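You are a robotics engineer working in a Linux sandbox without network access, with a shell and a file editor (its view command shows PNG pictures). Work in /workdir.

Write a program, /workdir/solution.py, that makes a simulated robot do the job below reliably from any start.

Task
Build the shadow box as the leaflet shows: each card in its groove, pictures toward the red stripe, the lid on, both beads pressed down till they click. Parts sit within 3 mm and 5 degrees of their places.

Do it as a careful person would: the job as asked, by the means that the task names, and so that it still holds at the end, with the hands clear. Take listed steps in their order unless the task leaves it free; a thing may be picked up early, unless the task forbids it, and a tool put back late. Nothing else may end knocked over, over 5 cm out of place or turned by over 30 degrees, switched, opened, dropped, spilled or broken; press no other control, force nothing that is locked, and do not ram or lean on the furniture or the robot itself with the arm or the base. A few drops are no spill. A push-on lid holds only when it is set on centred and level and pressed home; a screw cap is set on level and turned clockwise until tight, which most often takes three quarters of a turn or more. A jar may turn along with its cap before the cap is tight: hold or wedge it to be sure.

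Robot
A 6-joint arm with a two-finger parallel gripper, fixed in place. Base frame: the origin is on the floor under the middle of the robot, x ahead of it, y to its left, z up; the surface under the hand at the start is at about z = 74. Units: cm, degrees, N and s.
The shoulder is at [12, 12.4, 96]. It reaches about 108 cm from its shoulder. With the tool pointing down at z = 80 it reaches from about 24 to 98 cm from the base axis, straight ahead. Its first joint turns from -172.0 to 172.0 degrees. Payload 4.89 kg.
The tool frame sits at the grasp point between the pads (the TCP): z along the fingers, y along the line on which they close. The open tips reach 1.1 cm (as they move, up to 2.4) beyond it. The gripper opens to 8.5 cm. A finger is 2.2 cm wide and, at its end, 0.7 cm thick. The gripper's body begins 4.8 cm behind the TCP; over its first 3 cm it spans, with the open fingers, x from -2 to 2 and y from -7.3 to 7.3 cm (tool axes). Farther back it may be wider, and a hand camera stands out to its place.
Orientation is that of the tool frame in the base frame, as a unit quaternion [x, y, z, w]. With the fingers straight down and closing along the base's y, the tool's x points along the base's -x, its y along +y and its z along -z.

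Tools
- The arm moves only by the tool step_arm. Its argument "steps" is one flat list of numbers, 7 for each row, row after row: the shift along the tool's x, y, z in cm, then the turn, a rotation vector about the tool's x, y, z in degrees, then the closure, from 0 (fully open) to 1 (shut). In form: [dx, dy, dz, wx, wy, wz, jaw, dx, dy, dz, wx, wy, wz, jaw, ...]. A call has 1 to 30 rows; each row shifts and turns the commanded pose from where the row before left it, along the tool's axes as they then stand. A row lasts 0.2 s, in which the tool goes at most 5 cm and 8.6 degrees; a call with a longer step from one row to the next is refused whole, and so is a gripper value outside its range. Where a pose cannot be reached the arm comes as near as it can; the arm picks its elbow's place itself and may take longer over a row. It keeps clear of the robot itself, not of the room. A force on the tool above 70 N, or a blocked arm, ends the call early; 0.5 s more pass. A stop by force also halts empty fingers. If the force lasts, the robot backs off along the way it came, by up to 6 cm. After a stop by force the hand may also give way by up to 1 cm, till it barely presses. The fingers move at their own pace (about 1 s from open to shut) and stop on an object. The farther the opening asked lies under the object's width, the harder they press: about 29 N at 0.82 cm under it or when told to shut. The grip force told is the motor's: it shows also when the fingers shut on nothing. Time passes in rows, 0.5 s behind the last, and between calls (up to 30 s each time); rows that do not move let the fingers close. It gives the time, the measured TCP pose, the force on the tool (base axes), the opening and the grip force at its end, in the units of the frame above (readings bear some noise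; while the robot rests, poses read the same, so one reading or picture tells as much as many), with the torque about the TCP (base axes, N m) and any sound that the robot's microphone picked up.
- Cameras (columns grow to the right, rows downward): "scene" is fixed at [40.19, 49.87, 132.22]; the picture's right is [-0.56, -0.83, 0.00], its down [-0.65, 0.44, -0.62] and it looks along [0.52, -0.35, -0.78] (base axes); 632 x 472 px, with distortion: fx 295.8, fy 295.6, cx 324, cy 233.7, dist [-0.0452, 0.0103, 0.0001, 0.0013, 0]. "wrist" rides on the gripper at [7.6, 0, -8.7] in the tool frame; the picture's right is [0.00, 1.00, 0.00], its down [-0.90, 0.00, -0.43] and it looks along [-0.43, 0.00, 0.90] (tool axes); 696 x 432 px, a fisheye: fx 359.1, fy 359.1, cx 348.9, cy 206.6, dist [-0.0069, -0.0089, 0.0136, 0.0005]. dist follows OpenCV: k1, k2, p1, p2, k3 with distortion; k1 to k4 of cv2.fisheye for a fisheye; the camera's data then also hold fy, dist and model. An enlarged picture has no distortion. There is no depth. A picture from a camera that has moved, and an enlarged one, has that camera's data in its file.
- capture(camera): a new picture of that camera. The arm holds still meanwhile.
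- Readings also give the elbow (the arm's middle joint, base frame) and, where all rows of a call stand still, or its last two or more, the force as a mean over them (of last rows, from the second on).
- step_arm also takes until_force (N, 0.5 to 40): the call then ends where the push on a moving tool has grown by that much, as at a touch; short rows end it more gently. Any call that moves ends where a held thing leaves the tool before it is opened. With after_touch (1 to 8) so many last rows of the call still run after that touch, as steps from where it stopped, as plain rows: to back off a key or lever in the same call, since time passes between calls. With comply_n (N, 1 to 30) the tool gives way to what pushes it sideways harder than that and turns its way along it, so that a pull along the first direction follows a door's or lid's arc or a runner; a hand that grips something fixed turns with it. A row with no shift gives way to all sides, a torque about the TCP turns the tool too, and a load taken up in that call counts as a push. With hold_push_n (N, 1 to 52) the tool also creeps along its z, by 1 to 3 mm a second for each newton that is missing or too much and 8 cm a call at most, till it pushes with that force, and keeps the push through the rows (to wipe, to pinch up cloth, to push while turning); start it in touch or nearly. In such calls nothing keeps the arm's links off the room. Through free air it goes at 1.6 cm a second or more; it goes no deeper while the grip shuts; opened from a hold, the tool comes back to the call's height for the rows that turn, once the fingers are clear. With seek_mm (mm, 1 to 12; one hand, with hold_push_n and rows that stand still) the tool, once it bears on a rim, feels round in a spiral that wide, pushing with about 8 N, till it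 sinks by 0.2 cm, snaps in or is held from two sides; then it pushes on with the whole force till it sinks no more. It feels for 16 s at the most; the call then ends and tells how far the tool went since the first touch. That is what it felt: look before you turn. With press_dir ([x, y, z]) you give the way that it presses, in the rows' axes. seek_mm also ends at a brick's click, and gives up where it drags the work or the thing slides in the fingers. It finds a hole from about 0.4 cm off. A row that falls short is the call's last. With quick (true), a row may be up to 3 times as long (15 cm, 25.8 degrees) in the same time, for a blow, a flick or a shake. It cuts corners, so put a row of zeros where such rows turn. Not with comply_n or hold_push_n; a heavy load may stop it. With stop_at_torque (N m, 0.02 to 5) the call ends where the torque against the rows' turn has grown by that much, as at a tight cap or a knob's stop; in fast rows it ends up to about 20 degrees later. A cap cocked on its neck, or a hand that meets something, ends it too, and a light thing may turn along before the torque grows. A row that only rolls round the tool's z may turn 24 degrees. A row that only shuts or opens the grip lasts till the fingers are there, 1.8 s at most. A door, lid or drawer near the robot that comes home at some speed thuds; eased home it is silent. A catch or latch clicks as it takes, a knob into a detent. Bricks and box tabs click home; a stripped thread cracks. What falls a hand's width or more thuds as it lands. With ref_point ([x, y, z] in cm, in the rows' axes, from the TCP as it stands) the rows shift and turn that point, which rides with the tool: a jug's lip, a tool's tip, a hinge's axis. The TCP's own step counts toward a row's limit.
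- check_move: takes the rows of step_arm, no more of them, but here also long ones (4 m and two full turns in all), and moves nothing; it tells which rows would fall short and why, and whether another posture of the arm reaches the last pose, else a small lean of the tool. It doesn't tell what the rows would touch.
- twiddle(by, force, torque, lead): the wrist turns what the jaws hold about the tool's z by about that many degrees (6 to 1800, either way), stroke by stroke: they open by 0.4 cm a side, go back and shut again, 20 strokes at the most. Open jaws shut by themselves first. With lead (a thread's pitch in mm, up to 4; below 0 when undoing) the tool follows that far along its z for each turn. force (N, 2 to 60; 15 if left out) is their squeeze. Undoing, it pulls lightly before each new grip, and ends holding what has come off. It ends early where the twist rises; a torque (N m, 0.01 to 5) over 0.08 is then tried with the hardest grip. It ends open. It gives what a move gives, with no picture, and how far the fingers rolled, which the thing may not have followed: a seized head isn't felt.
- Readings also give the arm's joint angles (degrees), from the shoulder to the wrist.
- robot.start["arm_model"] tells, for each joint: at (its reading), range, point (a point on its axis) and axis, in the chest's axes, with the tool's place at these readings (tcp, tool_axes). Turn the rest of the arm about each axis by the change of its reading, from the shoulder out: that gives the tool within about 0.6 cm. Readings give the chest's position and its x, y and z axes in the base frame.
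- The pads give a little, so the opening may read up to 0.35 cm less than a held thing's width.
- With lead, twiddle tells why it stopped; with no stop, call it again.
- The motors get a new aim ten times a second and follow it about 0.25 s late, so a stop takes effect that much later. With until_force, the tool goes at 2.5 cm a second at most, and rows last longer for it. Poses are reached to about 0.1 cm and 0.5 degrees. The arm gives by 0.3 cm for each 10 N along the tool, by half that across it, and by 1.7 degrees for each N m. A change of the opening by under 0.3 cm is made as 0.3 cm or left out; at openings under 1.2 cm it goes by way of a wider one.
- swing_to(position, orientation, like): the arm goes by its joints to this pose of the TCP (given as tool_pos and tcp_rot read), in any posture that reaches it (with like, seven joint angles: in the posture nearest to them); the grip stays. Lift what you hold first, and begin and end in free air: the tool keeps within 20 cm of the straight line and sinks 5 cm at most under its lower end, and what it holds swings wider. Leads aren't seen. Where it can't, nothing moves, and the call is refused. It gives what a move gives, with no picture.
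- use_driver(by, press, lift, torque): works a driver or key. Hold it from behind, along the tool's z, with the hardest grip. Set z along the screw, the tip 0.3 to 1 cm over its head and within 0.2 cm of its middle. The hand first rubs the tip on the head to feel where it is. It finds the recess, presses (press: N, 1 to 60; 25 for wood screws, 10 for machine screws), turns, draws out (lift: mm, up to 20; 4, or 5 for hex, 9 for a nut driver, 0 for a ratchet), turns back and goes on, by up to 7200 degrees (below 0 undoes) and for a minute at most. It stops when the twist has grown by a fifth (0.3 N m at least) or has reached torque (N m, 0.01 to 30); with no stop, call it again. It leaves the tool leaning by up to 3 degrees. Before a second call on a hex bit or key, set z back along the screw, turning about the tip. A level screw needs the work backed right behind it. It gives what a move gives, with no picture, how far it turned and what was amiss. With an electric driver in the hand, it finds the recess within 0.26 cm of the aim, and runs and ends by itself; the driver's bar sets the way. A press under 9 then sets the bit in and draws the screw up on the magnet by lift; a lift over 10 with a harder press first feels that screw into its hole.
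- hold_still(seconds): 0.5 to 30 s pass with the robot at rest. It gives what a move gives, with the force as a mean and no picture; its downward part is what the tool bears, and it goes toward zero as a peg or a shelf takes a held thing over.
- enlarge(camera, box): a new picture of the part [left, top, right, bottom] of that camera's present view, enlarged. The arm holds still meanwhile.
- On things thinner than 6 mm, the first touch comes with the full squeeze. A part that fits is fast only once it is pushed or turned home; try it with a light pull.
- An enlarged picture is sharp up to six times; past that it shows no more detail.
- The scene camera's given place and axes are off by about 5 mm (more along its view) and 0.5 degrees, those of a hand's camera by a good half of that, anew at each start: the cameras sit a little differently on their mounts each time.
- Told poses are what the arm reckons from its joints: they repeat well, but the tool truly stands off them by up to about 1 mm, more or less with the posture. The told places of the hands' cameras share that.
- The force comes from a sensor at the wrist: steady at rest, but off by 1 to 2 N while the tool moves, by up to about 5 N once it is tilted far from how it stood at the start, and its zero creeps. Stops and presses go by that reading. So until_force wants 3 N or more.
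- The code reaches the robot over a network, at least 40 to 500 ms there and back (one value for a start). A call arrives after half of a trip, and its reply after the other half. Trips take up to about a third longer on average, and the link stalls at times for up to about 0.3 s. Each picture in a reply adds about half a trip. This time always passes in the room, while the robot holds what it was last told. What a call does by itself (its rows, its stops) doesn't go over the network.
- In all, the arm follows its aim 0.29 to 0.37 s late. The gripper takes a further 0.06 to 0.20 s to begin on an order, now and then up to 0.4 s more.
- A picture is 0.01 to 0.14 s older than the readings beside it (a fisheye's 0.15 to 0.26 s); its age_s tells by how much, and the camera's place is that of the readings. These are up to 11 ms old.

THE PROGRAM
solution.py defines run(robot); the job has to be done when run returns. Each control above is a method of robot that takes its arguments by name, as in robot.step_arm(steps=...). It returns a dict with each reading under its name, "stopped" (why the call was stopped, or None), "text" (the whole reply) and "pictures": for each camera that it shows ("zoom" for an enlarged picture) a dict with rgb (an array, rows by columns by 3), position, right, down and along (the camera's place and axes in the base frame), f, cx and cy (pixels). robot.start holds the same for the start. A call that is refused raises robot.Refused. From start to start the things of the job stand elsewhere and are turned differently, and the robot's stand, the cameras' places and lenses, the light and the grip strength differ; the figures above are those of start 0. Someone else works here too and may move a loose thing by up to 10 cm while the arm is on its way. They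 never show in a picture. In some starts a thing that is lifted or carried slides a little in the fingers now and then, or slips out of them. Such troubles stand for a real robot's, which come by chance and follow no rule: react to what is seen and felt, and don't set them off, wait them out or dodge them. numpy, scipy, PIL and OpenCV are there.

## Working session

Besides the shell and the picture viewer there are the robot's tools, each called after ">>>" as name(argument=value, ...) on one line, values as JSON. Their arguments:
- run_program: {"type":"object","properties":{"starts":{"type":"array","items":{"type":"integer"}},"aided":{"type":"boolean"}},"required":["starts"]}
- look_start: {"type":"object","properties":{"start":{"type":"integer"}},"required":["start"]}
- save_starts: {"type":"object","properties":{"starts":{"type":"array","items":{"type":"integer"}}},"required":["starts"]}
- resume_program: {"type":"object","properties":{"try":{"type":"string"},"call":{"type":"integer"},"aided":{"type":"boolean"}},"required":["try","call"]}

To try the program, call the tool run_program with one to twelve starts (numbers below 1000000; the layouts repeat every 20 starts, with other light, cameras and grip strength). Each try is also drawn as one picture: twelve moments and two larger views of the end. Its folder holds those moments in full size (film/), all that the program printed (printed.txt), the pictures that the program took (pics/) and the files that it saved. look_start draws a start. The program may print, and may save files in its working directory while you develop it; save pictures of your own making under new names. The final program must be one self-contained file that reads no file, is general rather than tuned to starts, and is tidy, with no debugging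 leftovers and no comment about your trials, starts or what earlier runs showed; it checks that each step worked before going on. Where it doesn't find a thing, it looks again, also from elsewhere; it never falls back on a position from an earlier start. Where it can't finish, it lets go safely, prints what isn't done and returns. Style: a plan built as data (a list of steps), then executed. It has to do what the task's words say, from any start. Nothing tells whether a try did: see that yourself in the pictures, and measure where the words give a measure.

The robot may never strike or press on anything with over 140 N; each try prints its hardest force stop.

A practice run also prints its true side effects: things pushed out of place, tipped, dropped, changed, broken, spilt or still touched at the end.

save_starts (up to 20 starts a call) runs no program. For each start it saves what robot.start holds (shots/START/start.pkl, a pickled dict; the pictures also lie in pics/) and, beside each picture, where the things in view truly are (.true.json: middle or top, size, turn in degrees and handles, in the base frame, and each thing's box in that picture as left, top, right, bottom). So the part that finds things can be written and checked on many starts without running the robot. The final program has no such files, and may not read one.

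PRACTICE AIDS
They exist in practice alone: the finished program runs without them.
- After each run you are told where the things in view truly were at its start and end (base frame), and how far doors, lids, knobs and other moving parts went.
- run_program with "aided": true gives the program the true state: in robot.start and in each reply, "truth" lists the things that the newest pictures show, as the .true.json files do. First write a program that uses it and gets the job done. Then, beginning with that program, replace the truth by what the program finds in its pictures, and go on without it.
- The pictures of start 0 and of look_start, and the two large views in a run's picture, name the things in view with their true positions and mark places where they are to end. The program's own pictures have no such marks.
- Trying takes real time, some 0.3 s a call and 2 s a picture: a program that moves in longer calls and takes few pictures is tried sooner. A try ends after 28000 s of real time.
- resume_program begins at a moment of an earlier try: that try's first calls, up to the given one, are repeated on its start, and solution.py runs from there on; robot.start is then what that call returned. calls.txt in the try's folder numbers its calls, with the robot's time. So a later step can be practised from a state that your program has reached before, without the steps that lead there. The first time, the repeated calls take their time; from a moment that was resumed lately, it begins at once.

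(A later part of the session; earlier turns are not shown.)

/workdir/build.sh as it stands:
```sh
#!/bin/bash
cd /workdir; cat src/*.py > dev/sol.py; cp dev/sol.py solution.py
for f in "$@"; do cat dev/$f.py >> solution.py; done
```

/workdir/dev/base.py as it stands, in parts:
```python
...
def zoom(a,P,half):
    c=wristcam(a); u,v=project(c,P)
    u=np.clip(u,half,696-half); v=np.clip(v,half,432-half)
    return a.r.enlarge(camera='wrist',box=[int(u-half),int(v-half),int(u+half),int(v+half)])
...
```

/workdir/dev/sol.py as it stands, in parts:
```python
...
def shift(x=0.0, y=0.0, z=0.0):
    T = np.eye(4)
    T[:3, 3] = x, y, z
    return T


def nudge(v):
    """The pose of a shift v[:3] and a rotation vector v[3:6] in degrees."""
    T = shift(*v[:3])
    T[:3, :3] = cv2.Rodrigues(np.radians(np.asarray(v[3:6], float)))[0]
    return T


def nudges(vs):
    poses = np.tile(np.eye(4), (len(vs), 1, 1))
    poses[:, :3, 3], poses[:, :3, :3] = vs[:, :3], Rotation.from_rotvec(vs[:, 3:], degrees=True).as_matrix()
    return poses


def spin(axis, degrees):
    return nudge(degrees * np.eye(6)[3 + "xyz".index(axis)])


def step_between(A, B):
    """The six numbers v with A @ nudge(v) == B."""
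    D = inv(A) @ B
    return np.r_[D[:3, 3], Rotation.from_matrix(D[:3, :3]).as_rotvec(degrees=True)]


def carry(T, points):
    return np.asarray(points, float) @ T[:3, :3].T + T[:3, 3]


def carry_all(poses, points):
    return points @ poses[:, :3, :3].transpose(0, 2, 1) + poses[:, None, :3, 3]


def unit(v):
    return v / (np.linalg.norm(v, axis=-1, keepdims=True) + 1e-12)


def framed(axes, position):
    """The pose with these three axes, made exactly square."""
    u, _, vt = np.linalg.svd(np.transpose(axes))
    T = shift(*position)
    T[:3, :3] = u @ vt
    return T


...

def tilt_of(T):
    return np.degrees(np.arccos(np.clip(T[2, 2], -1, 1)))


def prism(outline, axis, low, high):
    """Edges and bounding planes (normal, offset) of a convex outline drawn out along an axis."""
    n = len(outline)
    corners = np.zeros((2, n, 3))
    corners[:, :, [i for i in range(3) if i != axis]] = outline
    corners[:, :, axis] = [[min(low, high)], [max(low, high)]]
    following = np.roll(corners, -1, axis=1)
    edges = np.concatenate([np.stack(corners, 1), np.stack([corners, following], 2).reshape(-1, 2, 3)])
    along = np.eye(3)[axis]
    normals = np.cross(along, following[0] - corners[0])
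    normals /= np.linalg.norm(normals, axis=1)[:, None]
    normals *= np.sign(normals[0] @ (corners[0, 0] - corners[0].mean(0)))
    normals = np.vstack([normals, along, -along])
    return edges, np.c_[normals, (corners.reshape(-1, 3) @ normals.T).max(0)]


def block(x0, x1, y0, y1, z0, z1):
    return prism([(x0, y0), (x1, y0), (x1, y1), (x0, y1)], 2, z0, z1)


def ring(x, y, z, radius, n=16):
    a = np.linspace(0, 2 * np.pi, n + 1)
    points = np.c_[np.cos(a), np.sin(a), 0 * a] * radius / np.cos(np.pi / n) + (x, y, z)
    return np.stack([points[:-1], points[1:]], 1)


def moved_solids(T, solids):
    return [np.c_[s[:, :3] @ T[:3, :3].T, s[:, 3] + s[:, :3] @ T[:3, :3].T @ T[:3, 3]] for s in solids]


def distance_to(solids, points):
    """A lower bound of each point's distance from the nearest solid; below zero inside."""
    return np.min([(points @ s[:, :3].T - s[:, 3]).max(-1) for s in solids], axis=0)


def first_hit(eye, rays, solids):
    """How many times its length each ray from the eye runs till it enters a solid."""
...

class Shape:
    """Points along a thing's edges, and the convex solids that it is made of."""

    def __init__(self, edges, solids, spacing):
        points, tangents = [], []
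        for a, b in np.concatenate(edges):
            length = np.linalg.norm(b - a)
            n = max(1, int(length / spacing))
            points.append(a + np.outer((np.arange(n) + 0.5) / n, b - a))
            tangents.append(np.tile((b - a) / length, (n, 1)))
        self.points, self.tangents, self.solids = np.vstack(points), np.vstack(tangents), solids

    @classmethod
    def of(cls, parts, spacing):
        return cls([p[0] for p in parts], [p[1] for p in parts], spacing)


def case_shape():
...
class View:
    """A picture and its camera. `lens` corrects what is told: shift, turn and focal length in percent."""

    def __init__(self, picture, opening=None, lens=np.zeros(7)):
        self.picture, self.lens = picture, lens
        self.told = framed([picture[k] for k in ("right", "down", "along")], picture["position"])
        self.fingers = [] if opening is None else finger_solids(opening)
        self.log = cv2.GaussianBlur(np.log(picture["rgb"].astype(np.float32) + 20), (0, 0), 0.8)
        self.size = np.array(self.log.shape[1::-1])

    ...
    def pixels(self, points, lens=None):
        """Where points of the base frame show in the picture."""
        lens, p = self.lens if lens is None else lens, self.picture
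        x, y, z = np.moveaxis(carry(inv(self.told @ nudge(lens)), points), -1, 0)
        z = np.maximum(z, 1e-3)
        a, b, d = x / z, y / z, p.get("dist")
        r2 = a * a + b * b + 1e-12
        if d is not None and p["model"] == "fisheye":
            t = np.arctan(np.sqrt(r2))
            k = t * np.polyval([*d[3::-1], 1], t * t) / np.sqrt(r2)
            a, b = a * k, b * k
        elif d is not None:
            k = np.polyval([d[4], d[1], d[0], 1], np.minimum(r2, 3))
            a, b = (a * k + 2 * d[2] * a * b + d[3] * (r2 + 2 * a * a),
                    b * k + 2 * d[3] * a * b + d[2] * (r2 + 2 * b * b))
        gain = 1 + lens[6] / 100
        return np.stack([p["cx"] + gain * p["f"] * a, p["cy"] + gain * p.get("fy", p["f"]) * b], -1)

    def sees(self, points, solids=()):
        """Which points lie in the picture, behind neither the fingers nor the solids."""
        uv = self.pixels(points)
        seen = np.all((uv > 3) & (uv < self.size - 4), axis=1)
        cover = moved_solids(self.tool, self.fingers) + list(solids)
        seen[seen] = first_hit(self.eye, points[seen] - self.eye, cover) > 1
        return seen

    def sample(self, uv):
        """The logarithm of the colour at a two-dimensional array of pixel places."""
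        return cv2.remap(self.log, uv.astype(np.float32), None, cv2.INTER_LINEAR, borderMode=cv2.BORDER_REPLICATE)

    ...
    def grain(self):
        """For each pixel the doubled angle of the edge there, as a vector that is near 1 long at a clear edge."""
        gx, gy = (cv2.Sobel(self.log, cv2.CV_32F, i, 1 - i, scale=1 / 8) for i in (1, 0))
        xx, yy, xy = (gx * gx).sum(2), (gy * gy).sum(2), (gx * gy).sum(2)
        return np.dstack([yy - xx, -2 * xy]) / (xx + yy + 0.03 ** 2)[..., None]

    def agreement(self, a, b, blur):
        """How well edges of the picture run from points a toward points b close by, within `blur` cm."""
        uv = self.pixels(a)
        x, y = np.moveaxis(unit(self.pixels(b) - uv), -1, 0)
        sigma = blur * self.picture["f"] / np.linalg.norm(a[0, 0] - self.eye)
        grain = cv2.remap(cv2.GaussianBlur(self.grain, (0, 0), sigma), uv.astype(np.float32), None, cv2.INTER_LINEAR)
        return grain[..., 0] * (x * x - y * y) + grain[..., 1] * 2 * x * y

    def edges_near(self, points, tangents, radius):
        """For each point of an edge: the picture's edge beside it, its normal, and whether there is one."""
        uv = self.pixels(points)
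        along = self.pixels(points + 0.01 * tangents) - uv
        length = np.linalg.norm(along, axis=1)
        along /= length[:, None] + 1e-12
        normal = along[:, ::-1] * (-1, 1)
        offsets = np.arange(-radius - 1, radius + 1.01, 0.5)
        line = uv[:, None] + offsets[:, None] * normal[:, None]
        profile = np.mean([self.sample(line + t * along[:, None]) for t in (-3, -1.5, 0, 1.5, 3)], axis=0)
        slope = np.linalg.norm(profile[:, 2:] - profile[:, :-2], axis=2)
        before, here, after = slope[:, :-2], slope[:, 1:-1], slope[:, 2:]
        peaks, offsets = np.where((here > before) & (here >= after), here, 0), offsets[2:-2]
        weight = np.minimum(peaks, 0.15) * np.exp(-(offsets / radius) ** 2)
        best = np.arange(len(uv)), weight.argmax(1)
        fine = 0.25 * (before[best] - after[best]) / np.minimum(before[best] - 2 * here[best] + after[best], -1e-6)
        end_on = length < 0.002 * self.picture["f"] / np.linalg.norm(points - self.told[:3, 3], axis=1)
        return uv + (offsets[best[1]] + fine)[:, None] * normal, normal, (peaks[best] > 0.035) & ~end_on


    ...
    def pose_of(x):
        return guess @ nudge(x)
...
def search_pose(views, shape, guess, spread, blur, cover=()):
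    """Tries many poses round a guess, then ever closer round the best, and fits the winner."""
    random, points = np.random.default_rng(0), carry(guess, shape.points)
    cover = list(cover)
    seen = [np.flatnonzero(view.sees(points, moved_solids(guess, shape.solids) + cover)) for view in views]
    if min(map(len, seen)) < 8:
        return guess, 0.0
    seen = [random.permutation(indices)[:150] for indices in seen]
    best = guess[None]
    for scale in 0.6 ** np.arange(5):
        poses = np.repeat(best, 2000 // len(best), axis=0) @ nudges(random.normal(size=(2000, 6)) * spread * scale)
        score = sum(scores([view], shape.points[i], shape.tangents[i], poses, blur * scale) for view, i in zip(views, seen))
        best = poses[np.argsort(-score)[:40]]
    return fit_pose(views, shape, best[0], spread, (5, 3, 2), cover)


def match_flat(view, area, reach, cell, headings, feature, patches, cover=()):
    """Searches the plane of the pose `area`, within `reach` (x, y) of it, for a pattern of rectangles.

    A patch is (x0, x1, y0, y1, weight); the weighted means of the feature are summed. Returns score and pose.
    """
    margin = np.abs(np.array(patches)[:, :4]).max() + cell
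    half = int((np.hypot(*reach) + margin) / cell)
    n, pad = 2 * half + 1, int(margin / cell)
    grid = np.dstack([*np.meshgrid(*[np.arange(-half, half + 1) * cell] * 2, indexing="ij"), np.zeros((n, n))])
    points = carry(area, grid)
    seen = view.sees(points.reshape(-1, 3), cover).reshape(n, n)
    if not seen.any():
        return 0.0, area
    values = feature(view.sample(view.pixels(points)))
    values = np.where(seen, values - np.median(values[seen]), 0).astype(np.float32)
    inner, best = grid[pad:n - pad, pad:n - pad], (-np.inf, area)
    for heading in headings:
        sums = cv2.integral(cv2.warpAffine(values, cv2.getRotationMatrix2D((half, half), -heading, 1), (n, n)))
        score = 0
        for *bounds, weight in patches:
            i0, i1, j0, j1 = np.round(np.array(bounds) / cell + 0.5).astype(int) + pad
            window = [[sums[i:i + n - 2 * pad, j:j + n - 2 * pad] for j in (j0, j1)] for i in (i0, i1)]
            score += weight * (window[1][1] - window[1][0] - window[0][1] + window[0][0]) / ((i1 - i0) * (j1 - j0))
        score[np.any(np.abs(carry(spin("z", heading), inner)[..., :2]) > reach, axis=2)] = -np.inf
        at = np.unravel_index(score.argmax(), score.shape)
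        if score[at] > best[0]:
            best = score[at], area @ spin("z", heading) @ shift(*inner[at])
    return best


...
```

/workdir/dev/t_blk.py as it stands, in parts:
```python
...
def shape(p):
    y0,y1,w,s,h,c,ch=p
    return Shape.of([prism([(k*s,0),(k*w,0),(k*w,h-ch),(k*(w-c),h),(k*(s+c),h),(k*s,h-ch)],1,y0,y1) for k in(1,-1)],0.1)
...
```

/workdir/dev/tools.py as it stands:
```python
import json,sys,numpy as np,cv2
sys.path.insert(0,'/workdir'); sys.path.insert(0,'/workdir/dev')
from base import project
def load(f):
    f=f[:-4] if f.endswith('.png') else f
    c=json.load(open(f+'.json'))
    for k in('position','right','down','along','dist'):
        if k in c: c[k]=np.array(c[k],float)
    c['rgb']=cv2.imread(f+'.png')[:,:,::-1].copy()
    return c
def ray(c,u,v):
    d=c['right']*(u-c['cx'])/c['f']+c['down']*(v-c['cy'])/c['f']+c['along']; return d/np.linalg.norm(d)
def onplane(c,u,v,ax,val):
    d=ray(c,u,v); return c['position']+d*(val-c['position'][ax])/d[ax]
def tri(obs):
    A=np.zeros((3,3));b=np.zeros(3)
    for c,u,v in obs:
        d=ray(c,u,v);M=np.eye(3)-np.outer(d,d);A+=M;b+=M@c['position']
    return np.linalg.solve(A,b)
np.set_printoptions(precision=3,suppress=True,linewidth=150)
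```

```bash
cd /workdir && mkdir -p old && cp -r src old/src1
cat > src/00_head.py <<'EOF'
"""Builds the shadow box: six cards into their grooves, the lid on, both beads pressed home.

Lengths are in cm, angles in degrees, poses are 4 x 4 matrices. The kit's frame has its origin on the
board under the middle of the case, x away from the red stripe, y to the left and z up. A card's frame
has its origin in the card's middle, x toward its top edge and z out of its picture.
"""
from functools import cached_property, lru_cache
from itertools import permutations, product

import cv2
import numpy as np
from numpy.linalg import inv, norm
from scipy.spatial.transform import Rotation

# The leaflet's steps. Grooves count from the back; pegs are left (1) and right (-1).
PLAN = [
    ("insert_card", "yellow sunset card", 0),
    ("insert_card", "purple hill card", 1),
    ("insert_card", "red town card", 2),
    ("insert_card", "green tree card", 3),
    ("insert_card", "blue river card", 4),
    ("insert_card", "cream arch card", 5),
    ("put_lid_on", "lid"),
    ("press_bead_on", "first bead", 1),
    ("press_bead_on", "second bead", -1),
]
ATTEMPTS = 8

# ---------------------------------------------------------------- the kit's and the hand's measures

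TABLE_Z = 74.0
BOARD_THICKNESS = 1.05
BOARD = (-9.5, 15.5, -42.0, 42.0)
WORK_LIMIT_BACK, WORK_LIMIT_RIGHT = 43.0, -64.0
CASE_HALF = (6.2, 8.1)
CASE_FLOOR, CASE_TOP = 1.6, 11.8
GROOVE_PITCH = 1.9
PEG_Y, PEG_TOP = 7.3, 13.4
STANDS = [(11.5, 29.0), (11.5, -18.0), (2.5, 21.0), (2.5, -18.0), (-6.5, 18.0), (-6.5, -18.0)]
STAND_HEIGHT = 1.55
CARD_HALF, CARD_THICKNESS = (5.0, 6.4), 0.2
LID_THICKNESS, KNOB_RADIUS, KNOB_TOP = 0.6, 1.1, 3.1
LEAFLET_HALF, LEAFLET_DEPTH, LEAFLET_HEIGHT = 21.0, 19.3, 26.5
BEAD_RADIUS = 1.0
BEAD_PROFILE = [(-1.0, 0.8), (-0.68, 0.965), (0.2, 0.975), (0.75, 0.77), (0.98, 0.37), (1.01, 0.01)]

# What tells the cards apart: the lines of their windows or prints, as (to the left, above the foot).
WINDOW = [(5.45, 5.4), (5.45, 8.8), (-5.45, 8.8), (-5.45, 5.4)]
CARD_LINES = {
    "yellow sunset card": [[(2.0, 7.7), (1.7, 8.45), (-0.3, 8.45), (-0.6, 7.85), (2.0, 7.7)],
                           [(4.4, 6.95), (4.1, 7.6), (2.1, 7.7), (1.75, 7.0), (4.4, 6.95)],
                           [(5.0, 2.85), (-5.0, 3.1)], [(5.0, 2.1), (-5.0, 2.35)]],
    "purple hill card": [WINDOW, [(5.45, 4.7), (2.75, 6.6), (1.3, 5.4), (0, 4.8), (-1.45, 5.5), (-2.75, 5.0),
                                  (-4.1, 5.8), (-5.45, 5.25)]],
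    "red town card": [WINDOW] + [[(5.45 - 1.36 * i, z), (4.77 - 1.36 * i, z + 0.6), (4.09 - 1.36 * i, z)]
                                 for i, z in enumerate((3.65, 4.15, 3.35, 4.65, 3.55, 3.95, 3.15, 3.8))],
    "green tree card": [WINDOW, [(5.0, 2.35), (4.07, 6.0), (3.15, 2.4), (-3.15, 2.4), (-4.07, 5.2), (-5.0, 2.35)]],
    "blue river card": [WINDOW, [(5.2, 1.5), (1.3, 1.5)], [(0.95, 2.1), (0, 3.8), (-0.95, 2.1)],
                        [(-1.3, 1.5), (-5.2, 1.5)]],
    "cream arch card": [[(5.45 * np.cos(a), 6.2 + 2.6 * np.sin(a)) for a in np.linspace(0, np.pi, 13)],
                        [(5.2, 0.8), (-5.2, 0.8)]],
}

SHOULDER_OFFSET = 12.7
FULL_OPENING = 8.5
TIP = 2.4
CAMERA_PLACE, CAMERA_PITCH = (7.62, 0.0, -8.68), 25.44


class Trouble(Exception):
    """A step didn't work; it may be tried again."""


EOF
python - <<'EOF'
p='/workdir/src/10_geometry.py'; s=open(p).read()
s=s.replace('np.linalg.norm','norm')
a=s.index('class Shape')
s=s[:a]+'''class Shape:
    """Points along a thing's edges, and the convex solids that it is made of."""

    def __init__(self, edges, solids, spacing, least=1):
        points, tangents = [], []
        for a, b in np.concatenate(edges):
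            n = max(least, int(norm(b - a) / spacing))
            points.append(a + np.outer((np.arange(n) + 0.5) / n, b - a))
            tangents.append(np.tile(unit(b - a), (n, 1)))
        self.points, self.tangents, self.solids = np.vstack(points), np.vstack(tangents), solids

    @classmethod
    def of(cls, parts, spacing, least=1):
        return cls([p[0] for p in parts], [p[1] for p in parts], spacing, least)


'''
s=s.replace('''def tilt_of(T):
    return np.degrees(np.arccos(np.clip(T[2, 2], -1, 1)))
''','''def tilt_of(T):
    return np.degrees(np.arccos(np.clip(T[2, 2], -1, 1)))


def near(A, B, distance, angle):
    v = step_between(A, B)
    return norm(v[:3]) < distance and norm(v[3:]) < angle
''')
s=s.replace('''    normals = np.cross(along, following[0] - corners[0])
    normals /= norm(normals, axis=1)[:, None]
''','''    normals = unit(np.cross(along, following[0] - corners[0]))
''')
open(p,'w').write(s)
EOF
cat > src/20_models.py <<'EOF'
def case_shape():
    (wide, long), floor, top = CASE_HALF, CASE_FLOOR, CASE_TOP
    parts = [block(-wide, wide, -long, long, 0, floor)]
    for side in (1, -1):
        wall = [(6.48, floor), (long, floor), (long, top - 0.24), (long - 0.15, top), (6.63, top), (6.48, top - 0.24)]
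        parts.append(prism([(side * y, z) for y, z in wall], 0, -wide, wide))
        for i in range(-3, 4):
            a, b = np.clip(i * GROOVE_PITCH + np.array([-0.8, 0.8]), -6.15, 6.15)
            rib = [(a, floor), (b, floor), (b, top - 0.38), (b - 0.25, top), (a + 0.25, top), (a, top - 0.38)]
            parts.append(prism(rib, 1, side * 5.88, side * 6.48))
    return Shape.of(parts, 0.35)


def stand_shape():
    top = STAND_HEIGHT
    jaw = [(0.125, 0), (0.93, 0), (0.93, top - 0.28), (0.8, top), (0.26, top), (0.125, top - 0.28)]
    return Shape.of([prism([(a * x, z) for x, z in jaw], 1, b * 5.2, b * 6.4) for a in (1, -1) for b in (1, -1)], 0.2)


def card_block():
    high, wide = CARD_HALF
    return block(-high, high, -wide, wide, -CARD_THICKNESS / 2, CARD_THICKNESS / 2)


def card_lines(lines):
    edges = [[(up - CARD_HALF[0], left, face * CARD_THICKNESS / 2) for left, up in pair]
             for line in lines for pair in zip(line, line[1:]) for face in (1, -1)]
    return Shape([np.array(edges)], [card_block()[1]], 0.25)


def lid_shape():
    """Its origin is the middle of the underside."""
    (wide, long), top = CASE_HALF, LID_THICKNESS
    edges = [block(-wide, wide, -long, long, 0, top)[0]]
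    solids = [block(-wide, wide, -1.3, 1.3, 0, top)[1],
              prism(ring(0, 0, 0, KNOB_RADIUS, 8)[:, 0, :2], 2, 0, KNOB_TOP)[1]]
    for side in (1, -1):
        edges += [block(-5, 5, side * 1.3, side * 5.6, 0, top)[0], ring(0, side * PEG_Y, top, 0.405)]
        solids += [block(side * 5, side * wide, -long, long, 0, top)[1],
                   block(-wide, wide, side * 5.6, side * long, 0, top)[1]]
    return Shape(edges, solids, 0.25)


def bead_shape():
    """Its origin is its middle; the hole is at the bottom."""
    octagon = ring(0, 0, 0, BEAD_RADIUS - 0.05, 8)[:, 0, :2]
    return Shape([ring(0, 0, z, radius, 32) for z, radius in BEAD_PROFILE], [prism(octagon, 2, -1, 1)[1]], 1)


def leaflet_shape():
    """Its origin is the middle of the printed face's lower edge."""
    side = [(0, 0), (LEAFLET_DEPTH, 0), (LEAFLET_DEPTH / 2, LEAFLET_HEIGHT)]
    return Shape.of([prism(side, 1, -LEAFLET_HALF, LEAFLET_HALF)], 0.7)


def ground_solids():
    return [block(-200, 200, -200, 200, -50, -BOARD_THICKNESS)[1], block(*BOARD, -2, 0)[1]]


def fitting_solids():
    """The case and the stands in the rough, and the bounds of the place of work."""
    wide, long = CASE_HALF
    parts = [block(-wide, wide, -long, long, 0, CASE_FLOOR), block(WORK_LIMIT_BACK, 200, -200, 200, 0, 200),
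             block(-20, 200, -200, WORK_LIMIT_RIGHT, 0, 200)]
    for s in (1, -1):
        parts += [block(-wide, wide, s * 5.88, s * long, 0, CASE_TOP),
                  block(-0.35, 0.35, s * PEG_Y - 0.35, s * PEG_Y + 0.35, 0, PEG_TOP)]
        parts += [block(x - 0.93, x + 0.93, y + s * 5.2, y + s * 6.4, 0, STAND_HEIGHT) for x, y in STANDS]
    return [solid for _, solid in parts]


def tip_reach(opening):
    return TIP - 1.3 * (opening / FULL_OPENING) ** 3


def finger_solids(opening):
    """What the fingers hide from the hand's camera, in the tool's frame."""
    half, tip = opening / 2, tip_reach(opening)
    solids = [block(-4, 2.4, -4, 4, -9, -4.3)[1]]
    for side in (1, -1):
        solids += [block(-1.2, 1.2, side * (half - 0.1), side * (half + 1.5), tip - 4.2, tip + 0.1)[1],
                   block(-2.1, 2.1, side * (half - 1.2), side * (half + 3.4), -8, tip - 3.7)[1]]
    return solids


@lru_cache
def hand_balls(opening):
    """Balls (x, y, z, radius) that fill the hand, in the tool's frame."""
    half, tip, share = opening / 2, tip_reach(opening), opening / FULL_OPENING
    knuckles = np.linspace((half + 1.3, tip - 3.6), (half + 2.55, tip - 5.05), 3).tolist()
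    knuckles += np.linspace(knuckles[-1], (5.55 + 0.7 * share, -6.35 - 2.4 * share), 4).tolist()
    finger = [*product((-1.1, 1.1), (half, half + 0.6), [tip], [0]),
              *product(np.linspace(-0.8, 0.8, 4), [half + 0.3], tip - np.arange(0.3, 3.7, 0.5), [0.3]),
              *product((-0.6, 0.6), [half + 0.9], tip - np.arange(1.4, 3.7, 0.7), [0.5]),
              *[(x, y, z, 0.9) for x in (-1, 1) for y, z in knuckles]]
    body = [*product((-0.7, 0.7), np.linspace(-3.6, 3.6, 5), (-6.1, -8), [1.4]),
            *product([0], [0], np.arange(-9.5, -27, -2), [4.4]),
            *product((5, 6.8, 8.6, 10.4), (-1.2, 1.2), (-8.4, -10.4, -12.4), [1.5]),
            *product([-4.5], (-1, 1), (-8, -10.5), [1.8])]
    return np.vstack([finger, np.array(finger) * (1, -1, 1, 1), body])


CASE, STAND, LID, BEAD, LEAFLET = case_shape(), stand_shape(), lid_shape(), bead_shape(), leaflet_shape()
CARD, CARD_EDGE_ON = Shape.of([card_block()], 0.25), Shape.of([card_block()], 1.2, least=7)
CARD_MARKS = {name: card_lines(lines) for name, lines in CARD_LINES.items()}
BOARD_SHAPE = Shape.of([block(*BOARD, -BOARD_THICKNESS, 0)], 0.8)
GROUND, FITTINGS = ground_solids(), fitting_solids()
MOUNT = shift(*CAMERA_PLACE) @ spin("y", -CAMERA_PITCH) @ spin("z", 90)
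UPRIGHT = shift(z=CARD_HALF[0]) @ spin("y", -90)
FLIPS = [np.eye(4), spin("x", 180), spin("y", 180), spin("z", 180)]


EOF
cat > src/30_vision.py <<'EOF'
# ---------------------------------------------------------------- pictures

class View:
    """A picture and its camera. `lens` corrects what is told: shift, turn and focal length in percent."""

    def __init__(self, picture, opening=None, lens=np.zeros(7)):
        self.picture, self.lens = picture, lens
        self.told = framed([picture[k] for k in ("right", "down", "along")], picture["position"])
        self.fingers = [] if opening is None else finger_solids(opening)
        self.log = cv2.GaussianBlur(np.log(picture["rgb"].astype(np.float32) + 20), (0, 0), 0.8)
        self.size = np.array(self.log.shape[1::-1])

    @property
    def pose(self):
        return self.told @ nudge(self.lens)

    @property
    def eye(self):
        return self.pose[:3, 3]

    @property
    def tool(self):
        return self.told @ inv(MOUNT)

    def scale(self, point):
        """Pixels to a cm at this point."""
        return self.picture["f"] / norm(point - self.eye, axis=-1)

    def pixels(self, points, lens=None):
        """Where points of the base frame show in the picture."""
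        lens, p = self.lens if lens is None else lens, self.picture
        x, y, z = np.moveaxis(carry(inv(self.told @ nudge(lens)), points), -1, 0)
        z = np.maximum(z, 1e-3)
        a, b, d = x / z, y / z, p.get("dist")
        r2 = a * a + b * b + 1e-12
        if d is not None and p["model"] == "fisheye":
            t = np.arctan(np.sqrt(r2))
            k = t * np.polyval([*d[3::-1], 1], t * t) / np.sqrt(r2)
            a, b = a * k, b * k
        elif d is not None:
            k = np.polyval([d[4], d[1], d[0], 1], np.minimum(r2, 3))
            a, b = (a * k + 2 * d[2] * a * b + d[3] * (r2 + 2 * a * a),
                    b * k + 2 * d[3] * a * b + d[2] * (r2 + 2 * b * b))
        gain = 1 + lens[6] / 100
        return np.stack([p["cx"] + gain * p["f"] * a, p["cy"] + gain * p.get("fy", p["f"]) * b], -1)

    def rays(self, uv):
        """The directions in which places of an enlarged picture lie."""
        p = self.picture
        flat = (np.asarray(uv) - (p["cx"], p["cy"])) / (p["f"] * (1 + self.lens[6] / 100))
        return unit(np.insert(flat, 2, 1, axis=-1)) @ self.pose[:3, :3].T

    def sees(self, points, solids=()):
        """Which points lie in the picture, behind neither the fingers nor the solids."""
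        uv = self.pixels(points)
        seen = np.all((uv > 3) & (uv < self.size - 4), axis=1)
        cover = moved_solids(self.tool, self.fingers) + list(solids)
        seen[seen] = first_hit(self.eye, points[seen] - self.eye, cover) > 1
        return seen

    def sample(self, uv):
        """The logarithm of the colour at a two-dimensional array of pixel places."""
        return cv2.remap(self.log, uv.astype(np.float32), None, cv2.INTER_LINEAR, borderMode=cv2.BORDER_REPLICATE)

    @cached_property
    def grain(self):
        """For each pixel the doubled angle of the edge there, as a vector that is near 1 long at a clear edge."""
        gx, gy = (cv2.Sobel(self.log, cv2.CV_32F, i, 1 - i, scale=1 / 8) for i in (1, 0))
        xx, yy, xy = (gx * gx).sum(2), (gy * gy).sum(2), (gx * gy).sum(2)
        return np.dstack([yy - xx, -2 * xy]) / (xx + yy + 0.03 ** 2)[..., None]

    def agreement(self, a, b, blur):
        """How well edges of the picture run from points a toward points b close by, within `blur` cm."""
        uv = self.pixels(a)
        x, y = np.moveaxis(unit(self.pixels(b) - uv), -1, 0)
        grain = cv2.GaussianBlur(self.grain, (0, 0), blur * np.median(self.scale(a[:, 0])))
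        column, row = np.moveaxis(np.clip(np.round(uv), -1, self.size).astype(int), -1, 0)
        grain = np.pad(grain, ((0, 1), (0, 1), (0, 0)))[row, column]
        return grain[..., 0] * (x * x - y * y) + grain[..., 1] * 2 * x * y

    def edges_near(self, points, tangents, radius):
        """For each point of an edge: the picture's edge beside it, its normal, and whether there is one."""
        uv = self.pixels(points)
        along = self.pixels(points + 0.01 * tangents) - uv
        end_on = norm(along, axis=1) < 0.002 * self.scale(points)
        along = unit(along)
        normal = along[:, ::-1] * (-1, 1)
        offsets = np.arange(-radius - 1, radius + 1.01, 0.5)
        line = uv[:, None] + offsets[:, None] * normal[:, None]
        profile = np.mean([self.sample(line + t * along[:, None]) for t in (-3, -1.5, 0, 1.5, 3)], axis=0)
        slope = norm(profile[:, 2:] - profile[:, :-2], axis=2)
        before, here, after = slope[:, :-2], slope[:, 1:-1], slope[:, 2:]
        peaks, offsets = np.where((here > before) & (here >= after), here, 0), offsets[2:-2]
        weight = np.minimum(peaks, 0.15) * np.exp(-(offsets / radius) ** 2)
        best = np.arange(len(uv)), weight.argmax(1)
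        fine = 0.25 * (before[best] - after[best]) / np.minimum(before[best] - 2 * here[best] + after[best], -1e-6)
        return uv + (offsets[best[1]] + fine)[:, None] * normal, normal, (peaks[best] > 0.035) & ~end_on


def solve(residuals, x, spread, steps):
    """Gauss-Newton steps that let outliers count little; x is drawn to zero by its `spread`."""
    for _ in range(steps):
        r = residuals(x)
        J = np.stack([(residuals(x + d) - r) / 1e-3 for d in 1e-3 * np.eye(len(x))], 1)
        weight, pull = 0.1 / (1 + r * r), 1 / np.square(spread)
        x = x - np.linalg.solve(J.T @ (J * weight[:, None]) + np.diag(pull), J.T @ (r * weight) + pull * x)
    return x


def fit_edges(views, shape, pose_of, x, spread, radii, cover=(), lens_of=lambda x: None):
    """Lays a shape, whose pose is a function of x, on the edges of pictures.

    Returns x and the support: the share of the shape's visible points that have an edge right at them.
    """
    def gaps(x):
        return np.concatenate([((view.pixels(carry(pose_of(x), points), lens_of(x)) - uv) * normal).sum(1)
                               for view, points, uv, normal in matches])

    for radius in radii:
        T, matches, visible = pose_of(x), [], 0
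        for view in views:
            view.lens = view.lens if lens_of(x) is None else lens_of(x)
            seen = view.sees(carry(T, shape.points), moved_solids(T, shape.solids) + list(cover))
            if seen.any():
                points, tangents = shape.points[seen], shape.tangents[seen] @ T[:3, :3].T
                uv, normal, found = view.edges_near(carry(T, points), tangents, radius)
                matches.append((view, points[found], uv[found], normal[found]))
                visible += len(points)
        if visible < 8:
            return x, 0.0
        x = solve(lambda x: gaps(x) * 4 / radius, x, spread, 3)
    return x, np.sum(np.abs(gaps(x)) < 1.2) / (visible + 0.03 * len(views) * len(shape.points))


def fit_pose(views, shape, guess, spread, radii, cover=()):
    """The pose of a shape near a guess, and its support."""
    x, support = fit_edges(views, shape, lambda x: guess @ nudge(x), np.zeros(6), spread, radii, cover)
    return guess @ nudge(x), support


def scores(view, points, tangents, poses, blur):
    """For each pose of these edge points, how well the view bears it out."""
    return view.agreement(carry_all(poses, points), carry_all(poses, points + 0.01 * tangents), blur).mean(1)


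def search_pose(views, shape, guess, spread, blur, cover=()):
    """Tries many poses round a guess, then ever closer round the best, and fits the winner."""
    random, solids = np.random.default_rng(0), moved_solids(guess, shape.solids) + list(cover)
    seen = [random.permutation(np.flatnonzero(view.sees(carry(guess, shape.points), solids)))[:150] for view in views]
    best = guess[None]
    for scale in 0.6 ** np.arange(5):
        poses = np.repeat(best, 2000 // len(best), axis=0) @ nudges(random.normal(size=(2000, 6)) * spread * scale)
        score = sum((len(i) * scores(view, shape.points[i], shape.tangents[i], poses, blur * scale)
                     for view, i in zip(views, seen) if len(i)), np.zeros(len(poses)))
        best = poses[np.argsort(-score)[:40]]
    return fit_pose(views, shape, best[0], spread, (5, 3, 2), cover)


def calibrate(views, kit):
    """The correction of the hand's camera and the kit's pose on which views of the case agree, and the support."""
    def kit_of(x):
        return kit @ nudge([*x[7:10], 0, 0, x[10]])

    def gaps(x):
        return np.concatenate([view.pixels(carry(kit_of(x), points), x[:7]) - uv for view, uv in places]).ravel() / 10

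    points, spread = CASE.points[::10], [0.3] * 6 + [0.6] + [1] * 4
    singly = [search_pose([view], CASE, kit, [0.5, 0.5, 0.4, 0.3, 0.3, 0.7], 0.3) for view in views]
    places = [(view, view.pixels(carry(pose, points))) for view, (pose, _) in zip(views, singly)]
    x, support = fit_edges(views, CASE, kit_of, solve(gaps, np.zeros(11), spread, 6), spread, (5, 3, 2),
                           lens_of=lambda x: x[:7])
    return x[:7], kit_of(x), support


def match_flat(view, area, reach, cell, headings, feature, patches):
    """Searches the plane of the pose `area`, within `reach` (x, y) of it, for a pattern of rectangles.

    A patch is (x0, x1, y0, y1, weight); the weighted means of the feature are summed. Returns pose and score.
    """
    margin = np.abs(np.array(patches)[:, :4]).max() + cell
    half = int((np.hypot(*reach) + margin) / cell)
    n, pad = 2 * half + 1, int(margin / cell)
    grid = np.dstack([*np.meshgrid(*[np.arange(-half, half + 1) * cell] * 2, indexing="ij"), np.zeros((n, n))])
    points = carry(area, grid)
    seen = view.sees(points.reshape(-1, 3)).reshape(n, n)
    if not seen.any():
        return area, 0.0
    values = feature(view.sample(view.pixels(points)))
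    values = np.where(seen, values - np.median(values[seen]), 0).astype(np.float32)
    inner, best = grid[pad:n - pad, pad:n - pad], (area, -np.inf)
    for heading in headings:
        sums = cv2.integral(cv2.warpAffine(values, cv2.getRotationMatrix2D((half, half), -heading, 1), (n, n)))
        score = 0
        for *bounds, weight in patches:
            i0, i1, j0, j1 = np.round(np.array(bounds) / cell + 0.5).astype(int) + pad
            window = [[sums[i:i + n - 2 * pad, j:j + n - 2 * pad] for j in (j0, j1)] for i in (i0, i1)]
            score += weight * (window[1][1] - window[1][0] - window[0][1] + window[0][0]) / ((i1 - i0) * (j1 - j0))
        score[np.any(np.abs(carry(spin("z", heading), inner)[..., :2]) > reach, axis=2)] = -np.inf
        at = np.unravel_index(score.argmax(), score.shape)
        if score[at] > best[1]:
            best = area @ spin("z", heading) @ shift(*inner[at]), score[at]
    return best


def redness(log):
    return log[..., 0] - log[..., 1]


def find_board(view):
    """The rough pose of the light board on the table, its back away from the robot, and the support."""
    x0, x1, y0, y1 = BOARD
    wide = (x1 - x0) / 2
    patches = [(-wide, wide, y0, y1, 1), (-wide - 3, -wide, y0, y1, -0.35), (wide, wide + 3, y0, y1, -0.35),
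               (-wide, wide, y0 - 3, y0, -0.15), (-wide, wide, y1, y1 + 3, -0.15)]

    def wood(log):
        return np.minimum(redness(log), np.percentile(redness(view.log), 80)) + 0.15 * log[..., 1].clip(4.5, 5.3)

    area = shift(45, 0, TABLE_Z + BOARD_THICKNESS)
    pose, _ = match_flat(view, area, (50, 85), 1.0, np.arange(-90, 90, 2), wood, patches)
    if pose[:2, 0] @ pose[:2, 3] < 0:
        pose = pose @ spin("z", 180)
    return fit_pose([view], BOARD_SHAPE, pose @ shift(wide - x1), [3, 3, 0.01, 0.01, 0.01, 3], (8, 5, 3, 2))


def find_leaflet(view, kit):
    """The pose of the white leaflet behind the board, and the support."""
    w = LEAFLET_HALF
    patches = [(0, 3, -w, w, 1), (-2, 0, -w, w, -0.5), (0, 3, -w - 5, -w - 1, -0.25), (0, 3, w + 1, w + 5, -0.25)]
    area = kit @ shift(BOARD[1] + 9, 0, -BOARD_THICKNESS)
    pose, _ = match_flat(view, area, (8, 20), 0.5, np.arange(-20, 21, 2), lambda log: log[..., 0], patches)
    return search_pose([view], LEAFLET, pose, [0.5, 1, 0.01, 0.01, 0.01, 1.5], 0.5)


def straight_edges(view):
    """The rays to both ends of the long straight edges in an enlarged picture."""
    layers = [np.clip((view.log[..., c] - 3) * 97, 0, 255).astype(np.uint8) for c in (0, 2)]
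    found = [cv2.createLineSegmentDetector().detect(layer)[0] for layer in layers]
    rays = view.rays(np.vstack([np.zeros((0, 1, 4))] + [f for f in found if f is not None]).reshape(-1, 2, 2))
    return rays[norm(rays[:, 0] - rays[:, 1], axis=1) > 0.05]


def edges_in_space(views, known):
    """The end points of straight edges on which the views agree, and which lie on none of the known solids."""
    found = [np.zeros((0, 2, 3))]
    for (first, a), (second, b) in permutations(zip(views, map(straight_edges, views)), 2):
        planes = unit(np.cross(b[:, 0], b[:, 1]))
        ranges = (planes @ (second.eye - first.eye)) / (a @ planes.T + 1e-9)
        ends = (first.eye + ranges[..., None] * a[:, :, None]).transpose(0, 2, 1, 3)
        toward = unit(ends.mean(2) - second.eye)
        fits = np.all((ends[..., 2] > TABLE_Z - 0.3) & (ends[..., 2] < TABLE_Z + 26), axis=2)
        fits &= norm(toward - unit(b.sum(1)), axis=2) < 0.5 * norm(b[:, 0] - b[:, 1], axis=1)
        found.append(ends[fits & (norm(ends[:, :, 0] - ends[:, :, 1], axis=2) < 18)])
    ends = np.vstack(found)
    points = np.linspace(ends[:, 0], ends[:, 1], 9, axis=1)
    free = np.median(distance_to(known, points), axis=1) > 0.2
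    ends, points = ends[free], points[free]
    if not len(ends):
        return ends
    agreed = sum(view.agreement(points[:, :-1], points[:, 1:], 0.1).mean(1) for view in views) / len(views)
    return ends[np.argsort(-agreed * norm(ends[:, 0] - ends[:, 1], axis=1) ** 0.3)[:200]]


def find_plate(views, shape, half, ground, known):
    """A flat thing of this half size in any pose that keeps out of the known solids, and the support."""
    poses = []
    for ends, (along, across) in product(edges_in_space(views, known), (half, half[::-1])):
        for a, b in (ends, ends[::-1]):
            x = unit(b - a)
            y = unit(np.cross((0.01, 0.02, 1), x))
            rolls = nudges(np.outer(np.arange(0, 360, 6), (0, 0, 0, 1, 0, 0)))
            middle = shift(along, across) @ spin("z", 0 if along == half[0] else 90)
            poses.append(framed([x, y, np.cross(x, y)], a) @ rolls @ middle)
    if not poses:
        return None, 0.0
    poses = np.vstack(poses)
    poses[poses[:, 2, 2] < 0] @= spin("x", 180)
    rim = Shape.of([block(-half[0], half[0], -half[1], half[1], 0, 1e-3)], 1.5)
    poses = poses[distance_to(ground, carry_all(poses, rim.points[:4])).min(1) > -0.6]
    score = sum(scores(view, rim.points[4:], rim.tangents[4:], poses, 0.25) for view in views)
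    tried, best = [], (None, 0.0)
    for pose in poses[np.argsort(-score)[:1500]]:
        gaps = distance_to(known, carry(pose, rim.points))
        new = not any(near(pose, other @ flip, 0.7, 5) for other in tried for flip in FLIPS)
        if new and len(tried) < 6 and gaps.min() > -0.7 and np.median(gaps) > 0.15:
            tried.append(pose)
            face = shift(z=-shape.points[:, 2].max())
            result = search_pose(views, shape, pose @ face, [0.3, 0.3, 0.3, 2, 2, 2], 0.25, ground + known)
            best = max(best, result, key=lambda result: result[1])
    return best


def mark_score(views, name, pose, cover):
    """How well the lines of this card's window or print show at the pose."""
    marks, total = CARD_MARKS[name], [0.0] * 10
    for view in views:
        points = carry(pose, marks.points)
        seen = view.sees(points, moved_solids(pose, marks.solids) + cover)
        if seen.any() and abs(unit(view.eye - pose[:3, 3]) @ pose[:3, 2]) > 0.3:
            ahead = carry(pose, marks.points + 0.01 * marks.tangents)
            total += view.agreement(points[seen, None], ahead[seen, None], 0.08).ravel().tolist()
    return np.mean(total)


def printed_side(views, pose, cover):
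    """Above zero where the card's coloured face looks along the pose's z, below where its plain back does."""
    high, wide = CARD_HALF
    border = carry(pose, Shape.of([block(0.4 - high, high - 0.4, 0.45 - wide, wide - 0.45, 0, 1e-3)], 0.3).points)
    vote = 0.0
    for view in views:
        seen, facing = view.sees(border, cover), unit(view.eye - pose[:3, 3]) @ pose[:3, 2]
        if seen.sum() > 20 and abs(facing) > 0.3:
            log = view.sample(view.pixels(border[seen])[None])[0]
            tint = np.c_[redness(log), log[:, 2] - log[:, 1]]
            plain = np.mean(norm(tint - CARD_BACK_TINT, axis=1) < 0.13)
            vote += facing * seen.mean() * (1 if plain < 0.7 else -1)
    return vote


def red_patches(view):
    """The outlines of the red patches in a picture."""
    outlines, _ = cv2.findContours((redness(view.log) > 0.72).astype(np.uint8), cv2.RETR_EXTERNAL, cv2.CHAIN_APPROX_NONE)
    return [outline[:, 0] for outline in outlines if len(outline) > 25]


def spot_beads(view, solids):
    """The rough places of round red things of a bead's size that rest on the solids."""
    places = []
    for outline in red_patches(view):
        middle, radius = cv2.minEnclosingCircle(outline)
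        ray = view.rays([middle])
        place = view.eye + ray[0] * (min(first_hit(view.eye, ray, solids)[0], 200) - BEAD_RADIUS / abs(ray[0, 2]))
        if 0.75 < radius / view.scale(place) / BEAD_RADIUS < 1.7 and cv2.contourArea(outline) > 1.8 * radius ** 2:
            places.append(place)
    return places


def fit_bead(views, guesses, spread):
    """The bead's pose by its outlines, starting from each of the guesses, and the support."""
    compass = np.linspace(0, 2 * np.pi, 36, endpoint=False)
    compass, place, outlines = np.array([np.cos(compass), np.sin(compass)]), guesses[0][:3, 3], []
    for view in views:
        patches = [p for p in red_patches(view) if np.ptp(p, axis=0).min() > view.scale(place)]
        if not patches:
            return guesses[0], 0.0
        outline = min(patches, key=lambda p: norm(p.mean(0) - view.pixels(place)))
        outlines.append((outline @ compass).max(0) + 0.5)

    def gaps(pose, aims):
        return np.concatenate([((view.pixels(carry(pose, BEAD.points)) @ compass).max(0) - outline) / view.scale(place)
                               + aim @ compass for view, outline, aim in zip(views, outlines, aims.reshape(-1, 2))])

    spread, results = [*spread, *[0.04 * (len(views) - 0.99)] * 2 * len(views)], []
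    for guess in guesses:
        x = np.zeros(len(spread))
        for size in (0.3, 0.06, 0.015):
            x = solve(lambda x: gaps(guess @ nudge(x), x[6:]) / size, x, spread, 4)
        results.append((guess @ nudge(x), np.mean(np.exp(-(gaps(guess @ nudge(x), x[6:]) / 0.03) ** 2))))
    return max(results, key=lambda result: result[1])


EOF
sed -i 's/^BEAD_RADIUS = 1.0/CARD_BACK_TINT = (0.17, -0.2)\nBEAD_RADIUS = 1.0/' src/00_head.py
cat > dev/t_bead.py <<'EOF'
from tools import *
from sol import *
import glob,time
RESTS=[np.eye(4),spin('y',180)]+[spin('z',h)@spin('y',t) for t in(90,148) for h in range(0,360,45)]
for s in(1,2,4,5,8,13,17,19):
    vs=[View(load(f)) for f in sorted(glob.glob(f'runs/005_start{s}/pics/*zoom.png'))]
    if s==4: vs.pop(1)
    P=tri([(v.picture,*max(red_patches(v),key=len).mean(0)) for v in vs]); t=time.time()
    for use in(vs[:2],vs[1:]):
        T,sup=fit_bead(use,[shift(*P+.3)@r for r in RESTS],[1,1,1,30,30,1])
        T0,s0=fit_bead(use,[shift(*P+.3)],[1,1,1,3,3,1])
        print(s,T[:3,3],'tilt',round(tilt_of(T),1),'az',round(np.degrees(np.arctan2(T[1,2],T[0,2])),1),round(sup,2),'upright',round(s0,2),round(time.time()-t,1))
EOF
echo > src/60_job.py; ./build.sh; python dev/t_bead.py
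```

```text
1 [48.767 50.524 75.164] tilt 4.5 az -171.9 0.47 upright 0.43 0.8
1 [48.938 50.504 74.589] tilt 179.2 az 78.5 0.46 upright 0.45 1.5
2 [43.967 38.509 74.278] tilt 87.7 az -3.2 0.49 upright 0.19 0.8
2 [43.959 38.264 74.347] tilt 90.8 az -2.4 0.64 upright 0.32 1.5
4 [83.005 40.162 75.217] tilt 162.6 az -5.1 0.42 upright 0.28 0.7
4 [82.954 40.453 74.973] tilt 153.1 az 34.9 0.64 upright 0.19 1.1
5 [39.184 67.617 74.743] tilt 98.5 az -7.4 0.55 upright 0.35 0.7
5 [39.079 67.691 74.616] tilt 152.1 az -171.0 0.41 upright 0.27 1.5
8 [48.971  2.576 74.442] tilt 87.3 az -3.6 0.51 upright 0.24 0.7
8 [49.002  2.408 74.501] tilt 94.1 az -1.6 0.65 upright 0.35 1.5
13 [ 51.712 -18.469  74.547] tilt 14.8 az -16.7 0.44 upright 0.24 0.7
13 [ 51.437 -18.192  75.074] tilt 7.0 az -5.4 0.41 upright 0.33 1.4
17 [43.693 48.956 74.845] tilt 86.6 az 175.1 0.47 upright 0.16 0.7
17 [43.877 48.491 74.744] tilt 86.1 az 176.9 0.6 upright 0.38 1.5
19 [40.34  49.902 73.923] tilt 87.0 az 36.3 0.65 upright 0.19 0.7
19 [39.927 49.727 74.236] tilt 154.2 az -80.3 0.3 upright 0.13 1.4
```

```bash
cd /workdir && sed -i 's/0.04 \* (len(views) - 0.99)/0.15 * (len(views) - 0.99)/' src/30_vision.py && ./build.sh && cat > dev/t_bead2.py <<'EOF'
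from tools import *
from sol import *
import sol,glob,time
from scipy.optimize import least_squares
RESTS=[np.eye(4),spin('y',180)]+[spin('z',h)@spin('y',t) for t in(90,148) for h in range(0,360,45)]
D=[]
c=np.linspace(0,2*np.pi,72,endpoint=False); C=np.array([np.cos(c),np.sin(c)])
for s in(1,2,4,5,8,13,17,19):
    vs=[View(load(f)) for f in sorted(glob.glob(f'runs/005_start{s}/pics/*zoom.png'))]
    if s==4: vs.pop(1)
    P=tri([(v.picture,*max(red_patches(v),key=len).mean(0)) for v in vs])
    for v in vs:   # remove the aim error
        e=max(red_patches(v),key=len).mean(0)-v.pixels(P); v.picture['cx']+=e[0]; v.picture['cy']+=e[1]
    for use in(vs[:2],vs[1:],vs):
        T,sup=fit_bead(use,[shift(*P+.3)@r for r in RESTS],[1,1,1,30,30,1])
        T0,s0=fit_bead(use,[shift(*P+.3)],[1,1,1,3,3,1])
        print(s,T[:3,3],'tilt',round(tilt_of(T),1),'az',round(np.degrees(np.arctan2(T[1,2],T[0,2])),1),round(sup,2),'upright',round(s0,2))
    if s in(2,5,8,17): D.append((vs,T))
def res(x):
    pr=x[:12].reshape(6,2); P=np.vstack([ring(0,0,z,r,32).mean(1) for z,r in pr]); out=[0.3*(x[:12]-np.ravel(BEAD_PROFILE))]; k=12
    for vs,T in D:
        T2=T@nudge([0,0,0,x[k],x[k+1],0]); k+=2
        for v in vs:
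            o=(max(red_patches(v),key=len)@C).max(0)+.5 if not hasattr(v,'o') else v.o; v.o=o
            out.append(((v.pixels(carry(T2,P))@C).max(0)-o)/v.scale(T[:3,3])+x[k:k+2]@C); k+=2
    return np.concatenate(out)
r=least_squares(res,np.r_[np.ravel(BEAD_PROFILE),np.zeros(8*len(D))],loss='soft_l1',f_scale=0.02,diff_step=None); print(r.x[:12].reshape(6,2),np.std(r.fun))
EOF
python dev/t_bead2.py
```

```text
1 [48.948 50.47  74.177] tilt 87.2 az -177.9 0.7 upright 0.45
1 [48.886 50.601 74.432] tilt 88.2 az -178.0 0.51 upright 0.47
1 [48.958 50.585 73.939] tilt 87.6 az -177.0 0.72 upright 0.37
2 [43.946 38.384 74.36 ] tilt 95.9 az -3.7 0.83 upright 0.31
2 [43.988 38.41  74.188] tilt 88.4 az -3.5 0.68 upright 0.3
2 [43.971 38.422 74.214] tilt 87.8 az -3.5 0.76 upright 0.27
4 [82.876 40.167 75.439] tilt 19.9 az -164.4 0.49 upright 0.2
4 [83.001 40.468 74.95 ] tilt 153.1 az 34.2 0.64 upright 0.19
4 [82.876 40.167 75.439] tilt 19.9 az -164.4 0.49 upright 0.2
5 [39.322 67.642 74.472] tilt 95.5 az -7.6 0.72 upright 0.37
5 [39.26  67.776 74.728] tilt 100.0 az -5.0 0.54 upright 0.38
5 [39.299 67.724 74.266] tilt 93.6 az -7.4 0.68 upright 0.33
8 [49.016  2.514 74.439] tilt 97.0 az -4.2 0.9 upright 0.35
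8 [49.036  2.528 74.375] tilt 95.9 az -3.1 0.73 upright 0.29
8 [49.023  2.559 74.292] tilt 92.8 az -4.1 0.78 upright 0.34
13 [ 51.539 -18.536  74.479] tilt 95.2 az -37.1 0.85 upright 0.36
13 [ 51.63  -18.443  74.57 ] tilt 90.8 az -36.2 0.58 upright 0.33
13 [ 51.601 -18.46   74.257] tilt 89.7 az -36.7 0.76 upright 0.29
17 [43.82  48.704 74.658] tilt 83.5 az 174.6 0.81 upright 0.52
17 [43.874 48.755 74.46 ] tilt 92.1 az 173.6 0.77 upright 0.37
17 [43.864 48.786 74.548] tilt 87.7 az 174.7 0.76 upright 0.34
19 [40.259 49.856 73.776] tilt 86.7 az 36.1 0.69 upright 0.2
19 [39.914 49.759 74.055] tilt 84.9 az -137.1 0.43 upright 0.22
19 [40.254 49.986 73.598] tilt 85.4 az 36.0 0.61 upright 0.2
[[-1.058  0.765]
 [-0.746  0.94 ]
 [ 0.193  0.963]
 [ 0.738  0.744]
 [ 0.957  0.331]
 [ 1.     0.027]] 0.016536078150124544
```

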